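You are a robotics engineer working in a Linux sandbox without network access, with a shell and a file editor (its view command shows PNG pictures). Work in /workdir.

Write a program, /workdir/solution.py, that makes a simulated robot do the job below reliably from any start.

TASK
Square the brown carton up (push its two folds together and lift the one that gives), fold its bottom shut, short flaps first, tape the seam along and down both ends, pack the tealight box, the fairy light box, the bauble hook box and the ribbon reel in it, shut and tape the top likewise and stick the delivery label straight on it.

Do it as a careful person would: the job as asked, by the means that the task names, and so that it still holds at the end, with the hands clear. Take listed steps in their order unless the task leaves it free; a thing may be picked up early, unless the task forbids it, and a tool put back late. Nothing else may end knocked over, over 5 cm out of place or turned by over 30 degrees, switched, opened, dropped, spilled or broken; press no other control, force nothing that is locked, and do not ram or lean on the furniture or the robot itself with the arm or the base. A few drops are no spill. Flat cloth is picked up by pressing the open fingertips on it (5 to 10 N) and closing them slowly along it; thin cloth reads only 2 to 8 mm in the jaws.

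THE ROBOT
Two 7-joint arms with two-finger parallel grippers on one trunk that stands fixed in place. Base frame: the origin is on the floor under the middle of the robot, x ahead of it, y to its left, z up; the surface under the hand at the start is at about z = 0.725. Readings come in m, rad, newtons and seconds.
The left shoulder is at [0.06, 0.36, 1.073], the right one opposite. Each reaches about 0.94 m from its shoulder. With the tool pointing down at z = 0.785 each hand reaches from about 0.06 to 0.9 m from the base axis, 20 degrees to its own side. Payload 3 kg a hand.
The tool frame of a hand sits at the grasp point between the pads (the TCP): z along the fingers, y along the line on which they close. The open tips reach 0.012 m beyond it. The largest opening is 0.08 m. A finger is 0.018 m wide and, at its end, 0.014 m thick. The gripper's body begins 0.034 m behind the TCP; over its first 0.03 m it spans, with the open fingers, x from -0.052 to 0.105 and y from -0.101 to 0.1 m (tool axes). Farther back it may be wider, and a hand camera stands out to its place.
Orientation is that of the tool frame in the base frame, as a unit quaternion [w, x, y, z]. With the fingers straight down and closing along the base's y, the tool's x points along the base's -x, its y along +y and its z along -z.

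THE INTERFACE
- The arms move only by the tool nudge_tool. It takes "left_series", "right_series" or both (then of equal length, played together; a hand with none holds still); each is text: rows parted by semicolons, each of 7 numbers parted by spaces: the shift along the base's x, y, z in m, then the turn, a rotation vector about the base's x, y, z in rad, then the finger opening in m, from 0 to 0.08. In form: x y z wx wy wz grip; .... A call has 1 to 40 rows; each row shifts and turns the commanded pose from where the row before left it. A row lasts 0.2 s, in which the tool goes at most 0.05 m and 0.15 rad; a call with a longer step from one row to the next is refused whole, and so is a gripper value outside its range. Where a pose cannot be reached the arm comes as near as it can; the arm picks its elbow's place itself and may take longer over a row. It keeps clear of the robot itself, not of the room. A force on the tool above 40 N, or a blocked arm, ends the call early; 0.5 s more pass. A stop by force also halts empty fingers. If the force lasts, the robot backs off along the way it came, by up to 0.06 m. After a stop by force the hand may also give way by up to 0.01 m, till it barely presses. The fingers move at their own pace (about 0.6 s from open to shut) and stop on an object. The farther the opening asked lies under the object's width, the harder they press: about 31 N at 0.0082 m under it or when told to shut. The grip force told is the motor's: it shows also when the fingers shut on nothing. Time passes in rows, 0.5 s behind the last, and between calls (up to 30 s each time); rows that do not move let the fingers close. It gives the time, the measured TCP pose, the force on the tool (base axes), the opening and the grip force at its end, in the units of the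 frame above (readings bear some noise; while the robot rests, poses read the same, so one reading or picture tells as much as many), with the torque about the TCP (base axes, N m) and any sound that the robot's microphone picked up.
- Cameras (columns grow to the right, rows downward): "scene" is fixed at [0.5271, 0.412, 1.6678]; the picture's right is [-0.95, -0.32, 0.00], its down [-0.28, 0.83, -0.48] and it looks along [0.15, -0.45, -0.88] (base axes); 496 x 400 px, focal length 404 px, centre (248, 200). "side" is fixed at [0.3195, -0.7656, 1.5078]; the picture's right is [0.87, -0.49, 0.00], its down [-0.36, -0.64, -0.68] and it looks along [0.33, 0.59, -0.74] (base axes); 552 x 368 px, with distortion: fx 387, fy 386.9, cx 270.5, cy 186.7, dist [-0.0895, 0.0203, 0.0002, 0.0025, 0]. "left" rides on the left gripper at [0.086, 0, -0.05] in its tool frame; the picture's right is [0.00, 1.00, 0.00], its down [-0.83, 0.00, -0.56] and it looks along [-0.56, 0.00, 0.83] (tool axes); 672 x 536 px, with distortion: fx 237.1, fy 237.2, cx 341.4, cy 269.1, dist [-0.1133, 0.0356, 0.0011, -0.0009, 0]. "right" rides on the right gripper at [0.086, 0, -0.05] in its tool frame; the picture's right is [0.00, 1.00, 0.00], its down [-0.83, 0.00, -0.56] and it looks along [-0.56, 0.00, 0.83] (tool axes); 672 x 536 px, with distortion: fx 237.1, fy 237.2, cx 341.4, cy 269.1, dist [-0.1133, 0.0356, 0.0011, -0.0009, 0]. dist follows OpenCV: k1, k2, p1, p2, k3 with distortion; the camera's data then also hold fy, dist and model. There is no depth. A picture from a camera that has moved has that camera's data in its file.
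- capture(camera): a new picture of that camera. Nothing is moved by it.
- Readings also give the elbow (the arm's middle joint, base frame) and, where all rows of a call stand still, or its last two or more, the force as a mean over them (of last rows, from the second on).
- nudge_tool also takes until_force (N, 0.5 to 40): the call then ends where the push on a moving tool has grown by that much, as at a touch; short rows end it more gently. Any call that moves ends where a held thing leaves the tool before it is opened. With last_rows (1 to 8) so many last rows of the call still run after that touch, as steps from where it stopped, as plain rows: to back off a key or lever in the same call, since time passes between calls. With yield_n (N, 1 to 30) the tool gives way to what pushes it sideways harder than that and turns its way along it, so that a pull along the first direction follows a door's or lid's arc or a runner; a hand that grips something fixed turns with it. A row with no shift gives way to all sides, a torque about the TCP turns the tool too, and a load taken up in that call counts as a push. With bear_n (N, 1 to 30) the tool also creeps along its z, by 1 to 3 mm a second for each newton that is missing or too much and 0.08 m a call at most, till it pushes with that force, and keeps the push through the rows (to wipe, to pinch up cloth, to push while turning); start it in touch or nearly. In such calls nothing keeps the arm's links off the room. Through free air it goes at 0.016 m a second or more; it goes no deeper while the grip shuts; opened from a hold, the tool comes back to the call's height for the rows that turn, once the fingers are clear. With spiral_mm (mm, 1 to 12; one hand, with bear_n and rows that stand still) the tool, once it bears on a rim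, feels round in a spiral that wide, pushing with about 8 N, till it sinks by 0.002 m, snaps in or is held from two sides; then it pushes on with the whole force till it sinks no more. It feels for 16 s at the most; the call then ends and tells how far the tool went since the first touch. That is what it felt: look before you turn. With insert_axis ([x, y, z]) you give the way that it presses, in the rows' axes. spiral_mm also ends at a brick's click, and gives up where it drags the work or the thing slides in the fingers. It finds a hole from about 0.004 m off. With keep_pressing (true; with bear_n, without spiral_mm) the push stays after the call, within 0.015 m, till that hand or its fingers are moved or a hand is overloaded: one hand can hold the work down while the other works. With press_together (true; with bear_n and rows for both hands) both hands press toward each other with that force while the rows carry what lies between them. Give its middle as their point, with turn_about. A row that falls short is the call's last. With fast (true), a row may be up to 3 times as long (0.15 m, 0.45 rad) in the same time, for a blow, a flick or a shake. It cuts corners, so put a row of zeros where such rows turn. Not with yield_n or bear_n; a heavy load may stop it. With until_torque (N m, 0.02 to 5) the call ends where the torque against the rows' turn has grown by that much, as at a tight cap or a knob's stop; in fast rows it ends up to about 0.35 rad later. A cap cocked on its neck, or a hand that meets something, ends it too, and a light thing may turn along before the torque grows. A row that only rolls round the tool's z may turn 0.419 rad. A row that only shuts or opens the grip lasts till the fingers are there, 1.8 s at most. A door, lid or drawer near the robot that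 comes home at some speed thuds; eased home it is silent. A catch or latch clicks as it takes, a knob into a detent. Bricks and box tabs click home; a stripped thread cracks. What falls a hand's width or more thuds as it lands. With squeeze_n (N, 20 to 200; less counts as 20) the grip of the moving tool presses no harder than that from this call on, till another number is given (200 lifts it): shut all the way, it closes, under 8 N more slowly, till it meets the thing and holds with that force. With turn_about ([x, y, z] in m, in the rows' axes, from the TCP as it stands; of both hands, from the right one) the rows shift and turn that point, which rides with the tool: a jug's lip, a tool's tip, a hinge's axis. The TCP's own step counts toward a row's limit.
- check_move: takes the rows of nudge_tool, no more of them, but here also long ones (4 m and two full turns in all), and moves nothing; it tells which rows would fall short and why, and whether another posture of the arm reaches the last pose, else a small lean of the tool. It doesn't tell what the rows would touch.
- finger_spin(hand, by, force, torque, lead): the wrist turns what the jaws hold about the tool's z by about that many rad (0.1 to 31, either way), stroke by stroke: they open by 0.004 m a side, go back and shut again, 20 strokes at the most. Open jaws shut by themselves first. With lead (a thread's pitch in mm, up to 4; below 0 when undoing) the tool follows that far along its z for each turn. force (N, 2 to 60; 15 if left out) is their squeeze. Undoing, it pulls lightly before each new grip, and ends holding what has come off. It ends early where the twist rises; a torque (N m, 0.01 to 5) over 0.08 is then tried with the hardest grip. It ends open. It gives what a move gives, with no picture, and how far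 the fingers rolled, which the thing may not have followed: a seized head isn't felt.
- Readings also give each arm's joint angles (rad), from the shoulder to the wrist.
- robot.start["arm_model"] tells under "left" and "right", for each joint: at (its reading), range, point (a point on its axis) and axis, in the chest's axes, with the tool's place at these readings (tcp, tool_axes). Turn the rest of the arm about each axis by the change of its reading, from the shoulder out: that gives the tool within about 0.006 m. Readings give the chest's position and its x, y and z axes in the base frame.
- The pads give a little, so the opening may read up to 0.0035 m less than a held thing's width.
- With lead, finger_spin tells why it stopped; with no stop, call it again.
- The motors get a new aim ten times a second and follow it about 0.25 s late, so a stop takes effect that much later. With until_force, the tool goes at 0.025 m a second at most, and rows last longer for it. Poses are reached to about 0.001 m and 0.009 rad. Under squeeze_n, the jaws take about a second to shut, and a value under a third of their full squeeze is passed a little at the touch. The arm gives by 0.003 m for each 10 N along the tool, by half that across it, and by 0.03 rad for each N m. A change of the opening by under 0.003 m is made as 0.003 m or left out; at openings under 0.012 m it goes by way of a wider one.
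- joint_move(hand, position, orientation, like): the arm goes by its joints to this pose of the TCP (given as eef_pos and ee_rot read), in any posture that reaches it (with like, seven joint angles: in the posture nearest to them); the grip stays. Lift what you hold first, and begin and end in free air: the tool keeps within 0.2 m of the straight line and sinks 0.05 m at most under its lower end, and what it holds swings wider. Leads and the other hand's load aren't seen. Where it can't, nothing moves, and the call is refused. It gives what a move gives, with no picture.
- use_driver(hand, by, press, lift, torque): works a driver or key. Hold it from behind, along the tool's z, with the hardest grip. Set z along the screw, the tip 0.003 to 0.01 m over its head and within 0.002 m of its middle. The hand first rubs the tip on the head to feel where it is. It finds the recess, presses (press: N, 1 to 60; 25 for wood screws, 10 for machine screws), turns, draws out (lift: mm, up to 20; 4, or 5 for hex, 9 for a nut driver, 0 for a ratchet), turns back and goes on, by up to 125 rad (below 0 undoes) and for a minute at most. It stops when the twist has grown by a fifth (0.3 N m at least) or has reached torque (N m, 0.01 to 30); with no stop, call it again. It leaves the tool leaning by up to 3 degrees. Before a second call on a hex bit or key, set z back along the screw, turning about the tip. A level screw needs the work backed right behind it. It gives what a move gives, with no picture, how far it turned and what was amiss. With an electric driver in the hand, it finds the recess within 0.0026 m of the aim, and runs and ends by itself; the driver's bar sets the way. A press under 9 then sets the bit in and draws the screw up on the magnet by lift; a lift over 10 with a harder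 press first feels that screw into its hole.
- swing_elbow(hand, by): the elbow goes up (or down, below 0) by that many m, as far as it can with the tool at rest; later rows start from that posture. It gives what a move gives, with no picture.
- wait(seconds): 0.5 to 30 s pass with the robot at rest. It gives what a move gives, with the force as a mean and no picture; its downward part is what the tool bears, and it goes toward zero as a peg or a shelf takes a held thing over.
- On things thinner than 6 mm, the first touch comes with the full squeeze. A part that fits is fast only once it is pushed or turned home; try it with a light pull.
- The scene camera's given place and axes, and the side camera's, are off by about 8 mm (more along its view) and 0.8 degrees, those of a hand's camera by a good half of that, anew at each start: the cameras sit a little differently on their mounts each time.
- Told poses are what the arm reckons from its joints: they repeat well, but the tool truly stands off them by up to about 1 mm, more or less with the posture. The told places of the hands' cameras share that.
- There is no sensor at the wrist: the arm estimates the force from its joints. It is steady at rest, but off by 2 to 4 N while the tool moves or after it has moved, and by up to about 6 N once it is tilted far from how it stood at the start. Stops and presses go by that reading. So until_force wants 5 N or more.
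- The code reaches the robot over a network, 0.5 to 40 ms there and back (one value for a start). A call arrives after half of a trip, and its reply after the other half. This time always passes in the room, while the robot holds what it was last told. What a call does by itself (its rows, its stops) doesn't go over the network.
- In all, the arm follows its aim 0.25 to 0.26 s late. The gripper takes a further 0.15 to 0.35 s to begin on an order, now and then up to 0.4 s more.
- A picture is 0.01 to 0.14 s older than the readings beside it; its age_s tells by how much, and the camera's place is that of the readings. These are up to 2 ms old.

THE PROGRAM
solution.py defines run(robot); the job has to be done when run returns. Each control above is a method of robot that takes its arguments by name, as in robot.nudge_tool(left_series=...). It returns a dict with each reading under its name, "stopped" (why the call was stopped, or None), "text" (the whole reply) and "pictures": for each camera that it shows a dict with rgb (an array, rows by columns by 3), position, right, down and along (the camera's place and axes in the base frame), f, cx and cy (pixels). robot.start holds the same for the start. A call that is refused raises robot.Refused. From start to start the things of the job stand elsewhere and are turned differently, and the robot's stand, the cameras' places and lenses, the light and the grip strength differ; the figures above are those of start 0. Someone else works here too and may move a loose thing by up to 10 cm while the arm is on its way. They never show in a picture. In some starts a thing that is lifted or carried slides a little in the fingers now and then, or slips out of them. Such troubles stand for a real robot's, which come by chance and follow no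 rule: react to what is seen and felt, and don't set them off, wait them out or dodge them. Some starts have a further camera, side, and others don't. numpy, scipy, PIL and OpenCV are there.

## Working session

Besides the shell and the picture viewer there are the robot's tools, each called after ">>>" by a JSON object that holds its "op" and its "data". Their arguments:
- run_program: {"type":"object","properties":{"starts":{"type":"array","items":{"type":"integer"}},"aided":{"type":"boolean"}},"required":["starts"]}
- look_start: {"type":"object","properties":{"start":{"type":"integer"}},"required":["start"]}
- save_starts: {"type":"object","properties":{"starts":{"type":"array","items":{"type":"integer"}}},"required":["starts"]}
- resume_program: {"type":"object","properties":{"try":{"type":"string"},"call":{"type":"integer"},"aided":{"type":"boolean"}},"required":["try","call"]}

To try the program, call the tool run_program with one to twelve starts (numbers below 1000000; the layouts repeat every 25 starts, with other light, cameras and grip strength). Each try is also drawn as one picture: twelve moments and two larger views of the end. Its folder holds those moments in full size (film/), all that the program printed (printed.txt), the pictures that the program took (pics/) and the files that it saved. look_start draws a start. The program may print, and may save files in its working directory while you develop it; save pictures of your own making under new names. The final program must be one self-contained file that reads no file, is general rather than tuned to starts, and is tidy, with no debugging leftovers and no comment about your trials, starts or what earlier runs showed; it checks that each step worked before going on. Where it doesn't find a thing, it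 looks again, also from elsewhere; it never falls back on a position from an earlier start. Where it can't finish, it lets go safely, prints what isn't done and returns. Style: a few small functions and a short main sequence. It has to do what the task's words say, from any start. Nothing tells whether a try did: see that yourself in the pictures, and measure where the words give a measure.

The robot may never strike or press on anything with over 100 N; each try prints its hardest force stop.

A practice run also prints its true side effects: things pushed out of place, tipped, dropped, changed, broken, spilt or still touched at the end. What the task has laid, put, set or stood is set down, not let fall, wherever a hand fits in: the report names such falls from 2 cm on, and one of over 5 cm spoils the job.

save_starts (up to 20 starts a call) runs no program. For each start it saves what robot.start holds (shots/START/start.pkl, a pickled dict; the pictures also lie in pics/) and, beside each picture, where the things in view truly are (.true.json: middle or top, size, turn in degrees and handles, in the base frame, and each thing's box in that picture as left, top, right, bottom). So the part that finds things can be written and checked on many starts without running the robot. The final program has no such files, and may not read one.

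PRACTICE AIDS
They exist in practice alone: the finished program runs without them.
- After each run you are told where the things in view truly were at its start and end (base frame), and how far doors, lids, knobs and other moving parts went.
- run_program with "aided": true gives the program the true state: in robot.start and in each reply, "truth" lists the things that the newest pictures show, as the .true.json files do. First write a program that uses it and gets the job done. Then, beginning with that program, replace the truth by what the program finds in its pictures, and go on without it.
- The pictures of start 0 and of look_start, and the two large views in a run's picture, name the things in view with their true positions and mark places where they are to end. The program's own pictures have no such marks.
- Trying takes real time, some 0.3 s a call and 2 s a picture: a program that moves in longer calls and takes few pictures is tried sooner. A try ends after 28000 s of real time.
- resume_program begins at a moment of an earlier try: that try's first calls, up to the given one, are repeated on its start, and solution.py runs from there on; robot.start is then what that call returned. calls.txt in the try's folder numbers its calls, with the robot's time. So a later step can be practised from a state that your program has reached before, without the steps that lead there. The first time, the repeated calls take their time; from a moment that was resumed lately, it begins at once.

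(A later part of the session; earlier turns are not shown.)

```bash
cd /workdir && sed -n 1,390p src/4_steps.py
```

```text
# ---------------------------------------------------------------- looking round

# Places (x, y, z, yaw, lean) of the left hand, which the right hand mirrors; the second round is for what is still missing.
SURVEY = [[(0.56, 0.2, 1.08, 0, 0), (0.62, 0.12, 1.04, -70, 0), (0.56, 0.07, 1.02, 50, 10), (0.66, 0.09, 1.04, -150, 18)],
          [(0.68, 0.3, 1.06, -90, 0), (0.7, 0.1, 1.06, 0, 10), (0.5, 0.12, 1.06, 0, 0)]]


def both(pose_of, *args):
    """Mirrored ways for the two hands, from a function of the side and each of the values."""
    return {hand: [pose_of(s, *values) for values in zip(*args)] for hand, s in SIDE.items()}


def park(bench, *hands):
    """Bring the hands to their places beside the work, with the arms in the plain posture."""
    arms = bench.arms
    rest = {hand: Pose(vec(0.64, -0.04 + 0.46 * SIDE[hand], 1.06), DOWN, 0.08) for hand in hands}
    try:
        arms.travel(**rest)
    except Trouble:
        if min(arms.goal[hand].p[2] for hand in hands) < 1.0:
            raise
    for hand in hands:
        if arms.tangled(hand, 0.8) or np.linalg.norm(arms.goal[hand].p - rest[hand].p) > 0.01:
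            print('   untangle', hand, arms.readings[hand + '_joint angles']) #D
            arms.untangle(hand, rest[hand])


def form_in(stance):
    """The form of a carton that has just come into the stance."""
    return vec(15 * (stance == ON_END), 0, 0, 0, 0)


def find_stance(bench, views):
    """After a turn that went wrong, the carton may be a quarter further on or back."""
    options = []
    for stance, form in [(bench.stance, bench.form)] + [(s, form_in(s)) for s in (bench.stance + 1, bench.stance - 1)]:
        if FLAT <= stance <= UPRIGHT:
            bench.stance, bench.form = stance, form
            options.append((bench.sight('carton', views, None, form, SEARCH['carton'][2]).quality - 0.2 * bool(options), stance, form))
    _, bench.stance, bench.form = max(options, key=lambda option: option[0])


def survey(bench):
    """Look over the table from several places and find all that is on it."""
    missing = [name for name in COLOURS if name not in bench.stowed and name not in [held for held, _ in bench.arms.held.values()]]
    views = []
    for places in SURVEY:
        for x, y, z, yaw, lean in places:
            bench.arms.move(**{hand: [Pose(vec(x, s * (y + 0.12) - 0.12, z), aim(s * yaw, lean, 180), 0.08)] for hand, s in SIDE.items()})
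            views += [bench.view(hand) for hand in SIDE]
        if not bench.spot:
            bench.calibrate(views)
        elif 'carton' in missing:
            find_stance(bench, views)
        missing = [name for name in missing if not bench.find(name, views, SEARCH[name][2])]
        if not missing:
            break
    for name in missing:
        print(f'The {name} is not to be seen on the table.')
        if name != 'carton':
            bench.spot.pop(name, None)
    require('carton' not in missing, 'the carton is not found')
    if bench.home is None:
        bench.home = bench.spot.get('tape gun')


def approach(bench, name, height=1.06, **hover):
    """Bring the hands to poses near the thing and look, until it is seen to have stayed as it was."""
    require(name in bench.spot, f'the {name} is not found')
    for _ in range(4):
        spot, form = bench.spot[name], bench.form
        bench.arms.travel(spot, height, **hover)
        moved = apart(spot, bench.look(name, *hover))
        require(abs(bench.form - form).max() < 25, 'the carton or a flap does not stand as it should')
        if moved < 0.012:
            return bench.spot[name]
        require(name not in GOODS, f'the {name} has been moved')
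        height = 0
    raise Trouble(f'the {name} keeps moving')


def inspect_carton(bench):
    """Look at the squared carton from both sides."""
    level = MIDDLE[bench.stance] + 0.23
    return approach(bench, 'carton', **{hand: tip((-0.02, 0.21 * s, level), aim(-90 * s, 12, 90 * s), 0.08)
                                        for hand, s in SIDE.items()})


# ---------------------------------------------------------------- squaring the carton

def room_to_open(spot, others):
    """How much room the flat carton and the hands at its folds have at a spot."""
    zones = [((-0.128, -FOLD, 0), (0.128, FOLD, 2)), ((-0.105, -FOLD - 0.045, 0), (0.105, FOLD + 0.035, 2)),
             ((-0.02, -FOLD - 0.085, 0), (0.02, FOLD + 0.04, 2))]
    return gap(seen_from(spot, others), zones)


def slide_flat(bench, goal):
    arms = bench.arms
    press = tip((0, -0.035, TABLE + 0.025), DOWN, 0.08)
    spot = approach(bench, 'carton', 0.95, right=shifted(press, 0.18 * Z))
    arms.move(spot, right=[press])
    arms.shift('right', -0.025 * Z, until_force=6)
    press.p[2] = arms.goal['right'].p[2]
    arms.move(spot + 1.05 * (goal - spot), right=[press], step=0.008, turn=2, bear_n=8)
    arms.shift('right', 0.22 * Z)
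    bench.spot['carton'] = goal
    bench.look('carton', 'right')


def make_room(bench):
    """Slide the flat carton, under the fingertips, to where both its folds are free."""
    offsets = itertools.product((-0.005, 0.015), np.arange(-0.08, 0.1, 0.01), range(-12, 13, 4))
    spots = [WORK * (1, 1, 0) + offset for offset in offsets]
    for _ in range(8):
        here, others = bench.spot['carton'], bench.points('carton')
        goal = max(spots, key=lambda spot: min(room_to_open(spot, others), 0.03) - 0.05 * apart(spot, WORK))
        room = room_to_open(goal, others)
        print('   room', round(room, 3), goal, here.round(3), round(room_to_open(here, others), 3)) #D
        if room < 0.012:
            nearest = min(GOODS.keys() & bench.spot, key=lambda name: room_to_open(goal, bench.points_of(name)))
            require(move_aside(bench, nearest, 0.16), f'the {nearest} cannot be moved out of the way')
        elif apart(here, goal) < 0.04 and room_to_open(here, others) > min(room, 0.02) - 0.01:
            return
        else:
            slide_flat(bench, goal)
    raise Trouble('there is no room to open the carton')


def on_folds(opening, rise, left_lean, right_lean, slide, lift, squeeze):
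    """A finger edge of each hand in the groove of a fold, for a carton opened and tipped by these angles."""
    hinge = vec(0, FOLD - LENGTH + slide, TABLE + CARD + lift)
    left = hinge + LENGTH * vec(0, cos(rise), sin(rise)) + 0.0007 * max(0, cos(opening)) * Z
    right = hinge + WIDTH * vec(0, -cos(opening - rise), sin(opening - rise))
    right -= vec(0, 0.001 * sin(opening), 0.0025 * max(0, cos(opening)))
    inward = squeeze * (right - left) / np.linalg.norm(right - left)
    poses = []
    for point, R in ((left + inward, aim(90, left_lean, 90)), (right - inward, aim(-90, right_lean, -90))):
        poses.append(tip(point - FINGER * R[:, 0], R, 0.05))
    return poses


def follow_folds(arms, keys, first_spot, last_spot):
    """Carry the carton between its folds through the keys, each being the arguments of on_folds."""
    ways = []
    for share in np.linspace(0, 1, 5 * len(keys) - 4)[1:]:
        key = [np.interp(share, np.linspace(0, 1, len(keys)), column) for column in zip(*keys)]
        ways.append([placed(first_spot + share * (last_spot - first_spot), pose) for pose in on_folds(*key)])
    arms.move(left=[left for left, _ in ways], right=[right for _, right in ways], step=0.01, turn=3)


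def feel_table(arms, hand):
    """Touch the table with the finger's edge; returns how far that stands off its told height."""
    arms.shift(hand, -0.016 * Z, until_force=6, step=0.001)
    p, R, _ = arms.goal[hand]
    arms.shift(hand, 0.002 * Z)
    return np.clip(p[2] + TIP * R[2, 2] - FINGER * abs(R[2, 0]) - TABLE - 0.0002, -0.002, 0.002) * Z


def open_up(bench):
    """Push the folds together, lift the one that gives, bend the corners past square and stand the carton on end."""
    arms = bench.arms
    left, right = on_folds(2, 0, 10, 15, 0, 0, -0.007)
    spot = approach(bench, 'carton', 0.95, left=shifted(left, 0.13 * Z), right=shifted(right, 0.13 * Z))
    arms.move(spot, left=[shifted(left, 0.008 * Z)], right=[shifted(right, 0.008 * Z)], step=0.03)
    errors = [feel_table(arms, hand) for hand in SIDE]
    print('   table', errors) #D
    for opening, squeeze in ((2, -0.007), (2, 0.006), (6, 0.006), (6, 0.011), (10, 0.009), (15, 0.005)):
        left, right = map(shifted, on_folds(opening, 0, 10, 15, 0, 0, squeeze), errors)
        arms.move(spot, left=[left], right=[right], step=0.003)
        print('   open', opening, arms.force('left'), arms.force('right')) #D
    raised, bent = (35, 0, 15, 15, 0, 0.045, 0.002), (135, 43, 80, 32, -0.04, 0.008, 0.002)
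    follow_folds(arms, [(15, 0, 10, 15, 0, 0, 0.005), (35, 0, 15, 15, 0, 0.008, 0.002), raised], spot, spot)
    print('   raised', arms.force('left'), arms.force('right')) #D
    goal = vec(*at(WORK, 0.0365 * Y)[:2], WORK[2])
    follow_folds(arms, [raised, (55, 0, 37, 15, -0.02, 0.045, 0.002), (85, 14, 55, 21, -0.04, 0.03, 0.002),
                        (110, 25, 73, 25, -0.04, 0.015, 0.002), bent], spot, goal)
    arms.wait(20)
    print('   bent', arms.force('left'), arms.force('right')) #D
    follow_folds(arms, [bent, (115, 62, 45, 48, 0, 0.008, 0.002), (100, 74, 25, 58, 0.03, 0.003, 0.002),
                        (90, 78, 15, 58, 0.04, 0.0005, 0.002), (84, 76, 15, 56, 0.04, 0.0005, 0.002)], goal, goal)
    left, right = arms.goal['left'], arms.goal['right']
    arms.move(left=[shifted(left, vec(0, 0.02, 0.03))], right=[shifted(right, vec(0, -0.025, 0.02))], step=0.01)
    arms.move(left=[shifted(left, vec(0, 0.08, 0.06))], right=[shifted(right, vec(0, -0.06, 0.13))])
    check_turn(bench)


def check_turn(bench):
    """See that the carton stands at the work place in its next stance."""
    bench.stance += 1
    bench.spot['carton'], bench.form = WORK, form_in(bench.stance)
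    inspect_carton(bench)


def square_up(bench):
    if bench.stance == FLAT:
        make_room(bench)
        fetch_goods(bench)
        open_up(bench)


# For each stance: the hands' roll at the start, the grip from the carton's middle, and the wrists' lean.
ROLLS = {ON_END: (-90, vec(0, 0, 0.046), 0), BOTTOM_UP: (-35, vec(-0.046, 0, 0), 0),
         ON_OTHER_END: (-90, vec(-0.026, 0, 0.038), 12)}


def roll_over(bench):
    """Take the carton by its long walls between both hands, turn it by a quarter and set it down."""
    arms = bench.arms
    start, offset, lean = ROLLS[bench.stance]
    hold = -0.008 if lean else -0.006
    first = MIDDLE[bench.stance] * Z + offset
    last = MIDDLE[bench.stance + 1] * Z + rot(Y, 90) @ offset

    def clasp(side, point, turned, spare):
        reach = WIDTH / 2 + CARD + FINGER * sin(lean) + spare
        return tip(point + side * reach * Y, rot(Y, start + turned) @ aim(90 * side, 90 - lean, 90 * side), 0.08 if lean else 0.06)

    def swing(side, share):
        """The light carton turns in the air; with only its top flaps open it tips close over the table."""
        height = (first[2] - TABLE) * cos(90 * share) + (last[2] - TABLE) * sin(90 * share) + 0.015 if lean else 0.225
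        point = vec(first[0] + share * (last[0] - first[0]), 0, TABLE + height)
        return placed(spot + share * (WORK - spot), clasp(side, point, 90 * share, hold))

    spot = approach(bench, 'carton', **{hand: clasp(s, first + 0.06 * Z, 0, 0.08) for hand, s in SIDE.items()})
    arms.move(spot, **both(clasp, [first], [0], [0.025]))
    arms.move(spot, **both(clasp, [first], [0], [hold]), step=0.005)
    print('   clasp', lean, hold, arms.force('left'), arms.force('right')) #D
    require(arms.force('left')[1] - arms.force('right')[1] > 4, 'the hands did not meet the carton')
    arms.move(**both(swing, np.linspace(0, 1, 17)), step=0.02)
    print('   turned', arms.force('left'), arms.force('right'), arms.heard); arms.heard = '' #D
    arms.move(WORK, **both(clasp, [last + 0.015 * Z], [90], [hold]), step=0.02)
    arms.move(WORK, **both(clasp, [last - 0.0005 * Z] * 2, [90, 90], [hold, 0.015]), step=0.005)
    arms.move(WORK, **both(clasp, [last + 0.03 * Z], [90], [0.07]))
    check_turn(bench)


def stand(bench, stance):
    square_up(bench)
    while bench.stance < stance:
        roll_over(bench)
    require(bench.stance == stance, 'the carton has turned too far')


# ---------------------------------------------------------------- flaps

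def rim(bench):
    """The height of the long flaps' creases."""
    return MIDDLE[bench.stance] + HEIGHT / 2


def on_flap(bench, out, angle, radius, R, grip, inside=False):
    """The fingertips against a flap that stands at the angle (0 upright, 90 shut), so far from its crease."""
    is_long = abs(out[1])
    crease = out * (WIDTH if is_long else LENGTH) / 2 + (rim(bench) - (0 if is_long else STEP)) * Z
    face = (out * cos(angle) + Z * sin(angle)) * (-1 if inside else 1)
    along = Z * cos(angle) - out * sin(angle)
    bulk = FINGER * abs(face @ R[:, 0]) + (0.012 + grip / 2) * abs(face @ R[:, 1])
    if not inside:
        overhang = max(0, face @ R[:, 2]) / max(0.3, -along @ R[:, 2]) if angle < 0 else 0
        bulk += CARD / 2 + (FLAP - radius) * overhang
    return tip(crease + radius * along + bulk * face, R, grip)


def from_side(side, lean):
    return aim(-90 * side, lean, 90 * side)


def from_end(side, angle=0):
    """The left hand works the near short flap and the right hand the far one, leaning back where that is far out."""
    return aim(0, 33, 180) if side > 0 else aim(180, np.interp(angle, (-60, -15), (12, 0)), 180)


def expect_flaps(bench, flaps, angles):
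    bench.form = bench.form.copy()
    bench.form[flaps] = angles


def sweep(bench, pose_of, first, last, back, hold, wide=0):
    """Both hands swing a pair of flaps, so that their pushes cancel, and hold them until the creases have set."""
    arms = bench.arms
    start = {hand: shifted(pose_of(s, first), -s * wide * X) for hand, s in SIDE.items()}
    spot = approach(bench, 'carton', **{hand: shifted(pose, 0.1 * Z) for hand, pose in start.items()})
    arms.move(spot, **{hand: [pose] for hand, pose in start.items()}, step=0.03)
    arms.move(spot, **both(pose_of, np.linspace(first, last, 18)), step=0.012)
    print('   swept', arms.force('left'), arms.force('right')) #D
    arms.wait(hold)
    arms.move(spot, **both(pose_of, np.linspace(last, back, 6)[1:]), step=0.02)
    arms.move(**{hand: [shifted(arms.goal[hand], vec(0, y * s, 0.09)) for y in (0, 0.09)] for hand, s in SIDE.items()})


def spread_long_flaps(bench):
    def push(side, angle):
        radius, lean = np.interp(angle, (-100, -60, 0), (0.047, 0.051, 0.066)), np.interp(angle, (-35, 9), (14, 23))
        return on_flap(bench, side * Y, angle, radius, from_side(side, lean), 0.04, True)

    if bench.form[LONG].max() > -30:
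        sweep(bench, push, 9, -100, -35, 3)
        expect_flaps(bench, LONG, SPLAYED[LONG])


def spread_short_flaps(bench):
    def push(side, angle):
        R = aim(0, np.interp(angle, (-50, 0), (22, 33)), 180) if side > 0 else from_end(side)
        return on_flap(bench, -side * X, angle, np.interp(angle, (-85, 0), (0.05, 0.066)), R, 0, True)

    if bench.form[SHORT].max() > -25:
        sweep(bench, push, 12, -85, -25, 5)
        expect_flaps(bench, SHORT, SPLAYED[SHORT])


def open_flaps(bench):
    """Bend the top flaps outward, out of the packing hand's way."""
    spread_long_flaps(bench)
    spread_short_flaps(bench)
    inspect_carton(bench)


def fold_short_flaps(bench):
    def push(side, angle):
        return on_flap(bench, -side * X, angle, np.interp(angle, (20, 115), (0.058, 0.045)), from_end(side, angle), 0)

    splayed = bench.form[SHORT].min() < -12
    sweep(bench, push, -58 if splayed else -15, 108, 35, 15, 0.025 * splayed)
    expect_flaps(bench, SHORT, 62)
    inspect_carton(bench)


def fold_long_flaps(bench):
    """The right hand keeps both short flaps down until the left has folded a long one over them."""
    arms = bench.arms

    def push(side, angle, lean=45):
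        return on_flap(bench, side * Y, angle, np.interp(angle, (30, 90), (0.059, 0.045)), from_side(side, lean), 0.05)

    def beside(side):
        return [shifted(push(side, -62), vec(0, 0.05 * side, 0.06)), shifted(push(side, -62), vec(0, 0.02 * side, -0.004))]

    hold = tip((0, -0.045, rim(bench) - 0.002), aim(90), 0.08)
    spot = approach(bench, 'carton', left=shifted(beside(1)[0], 0.06 * Z), right=shifted(hold, 0.12 * Z))
    arms.move(spot, right=[shifted(hold, 0.055 * Z)], left=beside(1))
    arms.move(spot, right=[hold], step=0.01)
    print('   hold', arms.force('right')) #D
    arms.move(spot, left=[push(1, angle) for angle in range(-62, 59, 6)], step=0.01)
    arms.move(spot, right=[shifted(hold, 0.1 * Z), shifted(beside(-1)[0], 0.06 * Z), *beside(-1)])
    arms.move(spot, left=[push(1, angle, np.interp(angle, (58, 90), (45, 8))) for angle in range(62, 91, 4)], step=0.01)
    arms.shift('left', -0.004 * Z, step=0.003)
    print('   A down', arms.force('left')) #D
    arms.move(spot, right=[push(-1, angle) for angle in range(-62, 95, 6)], step=0.01)
    arms.wait(8)
    arms.move(spot, **both(lambda s, angle: push(s, angle, 8 if s > 0 else 45), range(90, 19, -10)), step=0.012)
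    arms.move(**{hand: [shifted(arms.goal[hand], vec(0, 0.06 * s, 0.08))] for hand, s in SIDE.items()})
    expect_flaps(bench, slice(1, 5), (89, 89, 48, 48))
    inspect_carton(bench)


def shut_flaps(bench):
    """Short flaps first; the long ones are spread beforehand, as the hands need their room."""
    if bench.form[SHORT].min() < 40:
        spread_long_flaps(bench)
        fold_short_flaps(bench)
    if bench.form[LONG].min() < 25:
        fold_long_flaps(bench)


# ---------------------------------------------------------------- tape

# The hand leans back until the handle's tail all but rests against it, so that the nose cannot droop.
GUN_GRASP = Pose(HANDLE, aim(0, 20, 180), 0.05)
NOSE = GUN_GRASP.R.T @ (ROLLER - HANDLE)     # the roller in the tool frame


def with_gun(point, tilt):
    """The pose that has the gun's roller at the point, its nose swung from straight down toward the robot."""
    R = rot(Y, tilt) @ aim(-90, 90, -90) @ DOWN @ GUN_GRASP.R
    return Pose(np.asarray(point, float) - R @ NOSE, R, None)


def gun_way(start, end, *via, step=0.04, lag=1.0):
    """Poses, one for each row, that turn the gun evenly while its roller goes by way of the points, with a lag above 1 late."""
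    points = np.array([start.p + start.R @ NOSE, *via, end.p + end.R @ NOSE])
    lengths = np.r_[0, np.linalg.norm(np.diff(points, axis=0), axis=1).cumsum()]
    count = int(np.ceil(max(lag * lengths[-1] / step, Rotation.from_matrix(end.R @ start.R.T).magnitude() / 0.11)))
    return [pose._replace(p=vec(*(np.interp(length, lengths, axis) for axis in points.T)) - pose.R @ NOSE)
            for length, pose in zip(lengths[-1] * np.linspace(0, 1, count + 1)[1:] ** lag, between('right', start, end, count))]


def take_gun(bench):
    arms = bench.arms
    spot = approach(bench, 'tape gun', 0.95, right=shifted(GUN_GRASP._replace(R=DOWN), 0.14 * Z))
```

```bash
cd /workdir && sed -n 391,766p src/4_steps.py
```

```text
    arms.move(spot, right=[shifted(GUN_GRASP, 0.06 * Z)], step=0.03)
    require(bench.stays('tape gun', 'right'), 'the tape gun has been moved')
    arms.move(spot, right=[shifted(GUN_GRASP, 0.01 * Z)], step=0.03)
    arms.move(spot, right=[GUN_GRASP], step=0.004)
    print('   at gun', arms.force('right'), off(arms)) #D
    arms.hold('right', 'tape gun', GUN_GRASP, 200)
    arms.shift('right', 0.03 * Z, step=0.015)
    print('   gun', arms.width('right'), arms.readings['right_finger_force'], off(arms)) #D
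    require(0.018 < arms.width('right') < 0.026, 'the tape gun is not well in the hand')


def put_gun_back(bench):
    """Carry the gun to its place the short way, over the carton if that is between."""
    arms, spot, start = bench.arms, bench.spot['carton'], bench.arms.goal['right']
    x, y, z = seen_from(spot, start.p + start.R @ NOSE)
    level = max(z, bench.points_of('carton')[:, 2].max() + 0.045)
    via = at(spot, [(x, y, level), (max(x, -0.02), -0.18, level)]) if y > -0.18 else ()
    arms.move(right=gun_way(start, placed(bench.home, shifted(GUN_GRASP, 0.035 * Z)), *via), step=0.049, turn=30)
    arms.move(bench.home, right=[shifted(GUN_GRASP, 0.0005 * Z)], step=0.006)
    print('   gun back', arms.width('right'), arms.force('right'), off(arms), arms.heard); arms.heard = '' #D
    arms.let_go('right', 0.05)
    arms.shift('right', 0.15 * Z)
    bench.spot['tape gun'] = bench.home
    bench.look('tape gun', 'right')


def tidy_gun(bench):
    """Make sure that the gun lies in its place."""
    require('tape gun' in bench.spot, 'the tape gun is not found')
    if apart(bench.spot['tape gun'], bench.home) > 0.03:
        take_gun(bench)
        put_gun_back(bench)
    require(apart(bench.spot['tape gun'], bench.home) <= 0.03, 'the tape gun is not in its place')


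def press_flaps(bench):
    """Hold both long flaps down at their near end, with a fingertip of the left hand on each."""
    def press(angle):
        radius = np.interp(angle, (35, 90), (0.058, 0.05))
        half = WIDTH / 2 - radius * sin(angle) + CARD / 2 * cos(angle)
        return tip((-0.058, 0, rim(bench) + radius * cos(angle) + CARD / 2 * sin(angle)), aim(0, 12, 180), min(0.08, 2 * half))

    spot = approach(bench, 'carton', left=shifted(press(35), 0.07 * Z))
    bench.arms.move(spot, left=[press(35)])
    bench.arms.move(spot, left=[press(angle) for angle in range(40, 91, 5)], step=0.006)
    bench.arms.shift('left', -0.01 * Z, step=0.003)
    print('   pressed', bench.arms.force('left')) #D


def run_tape(bench):
    """Up the far wall, along the seam and down the near wall, while the left hand holds the flaps shut."""
    arms, spot = bench.arms, bench.spot['carton']
    top, end = rim(bench) + CARD / 2, LENGTH / 2 + CARD

    def roll(*keys, first=()):
        """Each key is the roller's x, its height over the top, the gun's tilt and the roller's step in a row."""
        way = [arms.goal['right'], *first]
        for x, z, tilt, step in keys:
            way += gun_way(way[-1], placed(spot, with_gun((x, 0, top + z), tilt)), step=step)
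        arms.move(right=way[1:], step=0.049, turn=30)
        print('   roll', np.round(keys[-1], 3), len(way), arms.force('right'), arms.readings['right_moment'][1], arms.width('right'), off(arms), arms.heard); arms.heard = '' #D

    beside = gun_way(arms.goal['right'], placed(spot, with_gun((end + 0.035, -0.12, top - 0.04), -5)), at(spot, (end + 0.04, -0.26, top - 0.04)), lag=1.5)
    roll((end + 0.032, -0.047, 6, 0.04), (end + 0.018, -0.047, 10, 0.008), (end + 0.003, -0.043, 10, 0.004), first=beside)
    roll((end - 0.004, 0, 10, 0.004), (end - 0.005, 0.012, 10, 0.004), (end - 0.012, 0.016, 6, 0.002), (end - 0.04, 0.008, -4, 0.002))
    steady = tip((0.02, 0.054, top - 0.006), from_side(1, 25), 0.07)
    arms.shift('left', 0.06 * Z)
    arms.move(spot, left=[tip((-0.05, 0.22, top + 0.09), aim(0, 12, 180)), shifted(steady, vec(0, 0.15, 0.08)),
                          shifted(steady, 0.06 * Z), shifted(steady, 0.018 * Z)])
    arms.move(spot, left=[steady], step=0.004)
    print('   steady', arms.force('left')) #D
    roll((0, 0.0075, -6, 0.008), (0.008 - end, 0.0075, -6, 0.008))
    roll((-end, 0.012, -6, 0.004), (-end - 0.006, 0.013, -30, 0.002), (-end - 0.015, 0.007, -62, 0.002),
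         (-end - 0.015, -0.004, -62, 0.004), (-end - 0.003, -0.007, -62, 0.004))
    roll((-end + 0.001, -0.033, -62, 0.004))
    roll((-end - 0.005, -0.042, -42, 0.001), (-end - 0.009, -0.044, -30, 0.0007))
    roll((-end - 0.045, -0.044, -30, 0.009))
    expect_flaps(bench, slice(1, 5), 90)
    put_gun_back(bench)
    arms.shift('left', 0.1 * Z)


def is_taped(bench):
    """Whether the flaps lie shut and the tape is seen all along the seam and on both end walls."""
    if bench.form[LONG].min() < 75:
        return False
    arms, top, end = bench.arms, rim(bench) + CARD / 2, LENGTH / 2 + CARD
    spot = inspect_carton(bench)
    views = [bench.view(hand) for hand in SIDE]
    for hand, pose in (('left', tip((-0.2, 0, top + 0.05), aim(0))), ('right', tip((0.17, 0, top + 0.05), aim(180, 12, 180)))):
        back = arms.goal[hand]
        arms.travel(spot, top + 0.12, **{hand: pose})
        views.append(bench.view(hand))
        arms.travel(height=top + 0.12, **{hand: back})
    stretches = [(views, (-0.1, 0, top), (0.1, 0, top)), (views[2:3], (-end, 0, top - 0.012), (-end, 0, top - 0.034)),
                 (views[3:], (end, 0, top - 0.012), (end, 0, top - 0.034))]
    shares = [np.any([view.shows_tape(at(spot, np.linspace(first, last, 20)), rot(Z, spot[2]) @ Y) for view in views], axis=0).mean()
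              for views, first, last in stretches]
    print('   taped', np.round(shares, 2), [int(v.shows_tape(at(spot, np.linspace((x, 0, top - 0.0105), (x, 0, top - 0.0795), 70)), rot(Z, spot[2]) @ Y).sum()) + 10 for v, x in zip(views[2:], (-end, end))]) #D
    return min(shares) > 0.85


def tape(bench):
    if not is_taped(bench):
        shut_flaps(bench)
        tidy_gun(bench)
        park(bench, 'right')
        press_flaps(bench)
        take_gun(bench)
        run_tape(bench)
        require(is_taped(bench), 'the tape does not cover the seam and both ends')
    tidy_gun(bench)


# ---------------------------------------------------------------- goods

# Where each good goes: how far from its middle it is held and with what lean it is picked up;
# then the fingertips in the carton, the lean about the jaws' line and the lean along the carton.
Slot = namedtuple('Slot', 'offset pick_lean point lean tilt')
SLOTS = {'tealight box': Slot(0.03, 8, (0.024, -0.026, TABLE + 0.055), 22, 16),
         'fairy light box': Slot(0.025, 3, (-0.027, -0.024, TABLE + 0.056), 22, -16),
         'bauble hook box': Slot(0.008, 3, (0.002, 0.025, TABLE + 0.062), 3, 0),
         'ribbon reel': Slot(0, 20, (0.002, -0.037, TABLE + 0.066), 20, 0)}
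Grasp = namedtuple('Grasp', 'hand pose width')


def grasp_on(name, hand, turn, lean, tilt=0, skew=0, offset=0, depth=0.011):
    """A pinch on the top of a good, in its own frame; a positive lean raises the hand camera."""
    length, width, height = GOODS[name]
    width = length if turn % 180 == 90 else width
    R = rot(Z, turn + skew) @ rot(X, tilt) @ aim(0, lean)
    point = rot(Z, turn) @ vec(-offset, 0, TABLE + height - depth)
    return Grasp(hand, tip(point, R, min(0.08, width + 0.026 + abs(skew) / 2000)), width)


def turns_for(name, quarters):
    length, width, _ = GOODS[name]
    return range(0, 360, 20 if length == width else 90 if quarters and length < 0.07 else 180)


def packing_grasps(name):
    return [grasp_on(name, 'left', turn, SLOTS[name].pick_lean, offset=SLOTS[name].offset) for turn in turns_for(name, False)]


def carrying_grasps(name):
    """All kinds of grasp, the plainest first."""
    length, width, height = GOODS[name]
    slants = [(0, 0)] if length == width else [(0, 0), (0, 15), (0, -15), (12, 0), (-12, 0), *itertools.product((12, -12), (15, -15))]
    return [grasp_on(name, hand, turn, lean, tilt, skew, depth=min(height / 2, height - 0.016))
            for hand in SIDE for tilt, skew in slants for lean in (0, -12, -22, -28, 15, 25, 35, 45, 55)
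            for turn in turns_for(name, True) if skew == 0 or turn % 180 == 0]


def feasible(grasps, spot, others):
    """Those of the grasps on a good at the spot that are within reach and have room, with that room."""
    for grasp in grasps:
        hand, pose = grasp.hand, placed(spot, grasp.pose)
        twist = swing_and_twist(hand, pose.R)[3] * SIDE[hand]
        if np.linalg.norm(wrist(hand, pose)[1]) < 0.8 and -215 < twist < 95:
            room = min(hand_gap(hand, shifted(pose, lift * Z), others) for lift in (0, 0.04, 0.08))
            if room > 0.002:
                yield grasp, min(room, 0.012)


def backdrop(name, spot):
    """Points on whatever may stand behind the goods."""
    back = max(0.9, at(spot, np.concatenate(good_shape(name)[0]))[:, 0].max()) + 0.02
    return cloud([slab(vec(back, spot[1] - 0.2, TABLE), 0.4 * Y, vec(0.1, 0, 0.25), 0.001 * X)], 0.02)


def packing_scene(bench, name):
    """Points on what will stand round the good when its turn comes."""
    others = bench.points('carton', name, *list(GOODS)[:list(GOODS).index(name)])
    return np.concatenate([others, at(WORK, cloud(carton_shape(UPRIGHT, SPLAYED)))])


def choose_grasp(bench, name, grasps):
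    """The roomiest of the grasps that the arm reaches, if any."""
    spot = bench.spot[name]
    options = feasible(grasps, spot, np.concatenate([bench.points(name), backdrop(name, spot)]))
    for grasp, _ in sorted(options, key=lambda option: -option[1])[:40]:
        if bench.arms.reaches(grasp.hand, bench.arms.route(grasp.hand, placed(spot, grasp.pose), 0.98)):
            return grasp
    return None


def pick(bench, name, grasp):
    arms, hand = bench.arms, grasp.hand
    spot = approach(bench, name, 0.98, **{hand: shifted(grasp.pose, 0.1 * Z)})
    arms.move(spot, **{hand: [shifted(grasp.pose, 0.03 * Z), grasp.pose]}, step=0.025)
    require(bench.stays(name, hand), f'the {name} has been moved')
    arms.hold(hand, name, grasp.pose, 25)
    arms.shift(hand, 0.05 * Z, step=0.025)
    print('   picked', name, arms.width(hand), grasp.width) #D
    require(-0.006 < arms.width(hand) - grasp.width < 0.012, f'the {name} is not in the hand')


def set_down(bench, hand, spot):
    arms, (name, grasp) = bench.arms, bench.arms.held[hand]
    arms.travel(spot, max(TABLE + 0.12, arms.goal[hand].p[2]), **{hand: shifted(grasp, 0.012 * Z)})
    arms.shift(hand, -0.02 * Z, until_force=6, step=0.004)
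    arms.let_go(hand, grasp.grip)
    arms.shift(hand, 0.12 * Z)
    bench.spot[name] = spot


def free_spot(bench, name, grasp, limit):
    """A spot left of the limit that the carrying hand reaches and from which the good can be packed, if any."""
    others, later, here = bench.points(name), packing_scene(bench, name), bench.spot[name]
    outline = np.concatenate(good_shape(name)[0])
    box = [(outline.min(axis=0), outline.max(axis=0) + Z)]
    spots = [vec(x, y, here[2] + turn) for x in np.arange(0.6, 0.81, 0.02) for turn in range(-100, 101, 20)
             for y in np.arange(0.08, 0.35 if grasp.hand == 'left' else 0.19, 0.02)]
    spots = [spot for spot in spots if (at(spot, outline).min(axis=0) > (0.57, limit, 0)).all()]
    for spot in sorted(spots, key=lambda spot: 0.3 * apart(spot, here) - min(spot[1], 0.25) + max(spot[0], 0.72)):
        if gap(seen_from(spot, others), box) > 0.02 and all(any(room > 0.005 for _, room in feasible(grasps, spot, scene))
                                                            for grasps, scene in (([grasp], others), (packing_grasps(name), later))):
            stops = ((here, 0.22), (here, 0.1), (spot, 0.1), (spot, 0), (spot, 0.32))
            if bench.arms.reaches(grasp.hand, [shifted(placed(place, grasp.pose), lift * Z) for place, lift in stops]):
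                return spot
    return None


def move_aside(bench, name, limit):
    """Carry a good to a better spot; returns whether there is a way to."""
    park(bench, *SIDE)
    grasp = choose_grasp(bench, name, carrying_grasps(name))
    goal = grasp and free_spot(bench, name, grasp, limit)
    print('   bring', name, grasp and (grasp.hand, swing_and_twist(grasp.hand, placed(bench.spot[name], grasp.pose).R).round()), goal) #D
    if goal is None:
        return False
    pick(bench, name, grasp)
    set_down(bench, grasp.hand, goal)
    bench.look(name, grasp.hand)
    park(bench, grasp.hand)
    return True


def fetch_goods(bench):
    """While the carton lies flat, fetch the goods that the packing hand could not take later."""
    for name in [name for name in GOODS if name in bench.spot]:
        spot = bench.spot[name]
        if not any(feasible(packing_grasps(name), spot, np.concatenate([packing_scene(bench, name), backdrop(name, spot)]))):
            move_aside(bench, name, bench.spot['carton'][1] + FOLD + 0.05)


def over_slot(name, lift):
    slot = SLOTS[name]
    return tip(slot.point + lift * Z, rot(Y, -slot.tilt) @ aim(90, slot.lean, 90), 0.08)


def put_in(bench, name):
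    arms = bench.arms
    park(bench, 'right')
    grasp = choose_grasp(bench, name, packing_grasps(name))
    if not grasp and move_aside(bench, name, 0.05):
        grasp = choose_grasp(bench, name, packing_grasps(name))
    require(grasp, f'the {name} cannot be gripped')
    pick(bench, name, grasp)
    spot = approach(bench, 'carton', 0.98, left=over_slot(name, 0.17))
    arms.move(spot, left=[over_slot(name, 0.025)], step=0.03)
    arms.move(spot, left=[over_slot(name, 0)], step=0.005, until_force=9)
    print('   in', arms.force('left'), arms.goal['left'].p[2] - over_slot(name, 0).p[2], arms.width('left')) #D
    arms.let_go('left', grasp.width + 0.014)
    del bench.spot[name]
    arms.shift('left', 0.035 * Z, step=0.015)
    arms.move(spot, left=[over_slot(name, 0.17)._replace(grip=None)])


def is_packed(bench, name):
    """Whether the good is seen in the carton, on its floor or on other goods."""
    x, y, _ = approach(bench, 'carton', 0.98, left=over_slot(name, 0.17))
    views, inside = [bench.view('left')], (x - 0.1, x + 0.1, y - 0.07, y + 0.07)
    return max(bench.sight(name, views, None, bench.form, inside, raised).quality for raised in (0.007, 0.043)) > 1.15


def pack(bench, name):
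    if name in bench.spot:
        put_in(bench, name)
    require(is_packed(bench, name), f'the {name} is not seen in the carton')
    bench.stowed.add(name)


# ---------------------------------------------------------------- label

LABEL_PLACE = vec(-0.02, 0.03, 0)        # on the top's left half, its long side along the seam


def flat_hand(point, slope, grip=None):
    """Fingers one above the other, pointing along x and down by the slope."""
    return tip(point, aim(90, 90 - slope, 180), grip)


def peel_label(bench):
    """Pinch the end that juts out from the feeder and lift the label off."""
    arms = bench.arms
    end = vec(-LABEL[0] / 2, 0, FEEDER)
    spot = approach(bench, 'label', right=flat_hand(end + (-0.04, 0, 0.11), 55, 0.03))
    for slope in range(33, 58, 5):
        way = [flat_hand(end + offset, slope) for offset in ((-0.022, 0, 0), (0.012, 0, 0), (0.019, 0, 0.007), (-0.002, 0, 0.08))]
        if arms.reaches('right', [placed(spot, pose) for pose in way]):
            break
    print('   slope', slope, spot) #D
    arms.move(spot, right=way[:1])
    arms.move(spot, right=way[1:3], step=0.008)
    arms.hold('right', 'label', way[2], 200)
    arms.move(spot, right=way[3:], step=0.005)
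    arms.move(spot, right=[flat_hand(end + (-0.03, 0, 0.16), 45)], step=0.02)
    left_behind = bench.sight('label', [bench.view('right')], spot, bench.form)
    if left_behind.quality > CLEAR and apart(left_behind.spot, spot) < 0.01:
        arms.let_go('right', 0.03)
        raise Trouble('the label has stayed on the feeder')
    del bench.spot['label']


def lay_label(bench):
    """Lay the label down from its far end; the left hand pins that while the right lets go."""
    arms = bench.arms
    top, strip = rim(bench) + CARD / 2, LABEL[0] / 3
    far = LABEL_PLACE + vec(LABEL[0] / 2, 0, top)

    def lay(share):
        slopes = vec(52 * (1 - share) ** 2, 46 * (1 - share), 35 + 15 * share)
        back = vec(strip, strip, 0.02) @ np.c_[-cos(slopes), 0 * slopes, sin(slopes)]
        return flat_hand(far + back, slopes[2])

    pin = tip(far + (-0.012, 0.022, 0.002), aim(90, 70, 90), 0)
    spot = approach(bench, 'carton', left=shifted(pin, vec(0, 0.12, 0.05)))
    arms.travel(spot, top + 0.15, right=flat_hand((0.1, -0.2, top + 0.14), 50))
    arms.move(spot, right=[shifted(lay(0), 0.06 * Z)])
    arms.move(spot, right=[lay(0)], step=0.02)
    bench.stowed.add('label')
    del arms.held['right']
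    arms.move(spot, right=[lay(share) for share in np.linspace(0.125, 1, 8)], step=0.004)
    arms.move(spot, left=[shifted(pin, 0.025 * Z)], step=0.03)
    arms.move(spot, left=[pin], step=0.004)
    print('   pinned', arms.force('left')) #D
    arms.let_go('right', 0.008)
    arms.move(spot, right=[shifted(lay(1), vec(-0.03, 0, 0.018)), shifted(lay(1), vec(-0.07, 0, 0.065))], step=0.005)
    arms.move(spot, left=[shifted(pin, 0.03 * Z), shifted(pin, vec(0, 0.15, 0.08))])
    park(bench, *SIDE)


def label_on_top(bench):
    """The spot at which the label is seen on the carton's top."""
    spot = inspect_carton(bench)
    views, top = [bench.view(hand) for hand in SIDE], (spot[0] - 0.11, spot[0] + 0.11, spot[1] - 0.08, spot[1] + 0.08)
    seen = bench.sight('label', views, vec(*at(spot, LABEL_PLACE)[:2], spot[2]), bench.form, top, rim(bench) + CARD / 2 - FEEDER)
    require(seen.quality > 0.85, 'the label is not seen on the carton')
    return seen.spot


def rub_label(bench, spot):
    arms, top = bench.arms, rim(bench) + CARD / 2
    dabs = [tip((x, 0, top), aim(0), 0.035) for x in np.linspace(LABEL[0] / 3, -LABEL[0] / 3, 3)]
    park(bench, 'left')
    arms.travel(spot, top + 0.1, right=shifted(dabs[0], 0.03 * Z))
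    for dab in dabs:
        arms.move(spot, right=[shifted(dab, z * Z) for z in (0.03, 0.008)], step=0.02)
        arms.move(spot, right=[shifted(dab, -0.004 * Z)] * 2, step=0.004)
        print('   dab', arms.force('right')) #D
        arms.shift('right', 0.034 * Z)


def stick_label(bench):
    if 'label' not in bench.stowed:
        if 'right' not in bench.arms.held:
            peel_label(bench)
        lay_label(bench)
    rub_label(bench, label_on_top(bench))
    skew = wrap(label_on_top(bench)[2] - bench.spot['carton'][2], 90)
    print('   label skew', skew) #D
    require(abs(skew) < 10, 'the label is not straight')
    park(bench, *SIDE)
```

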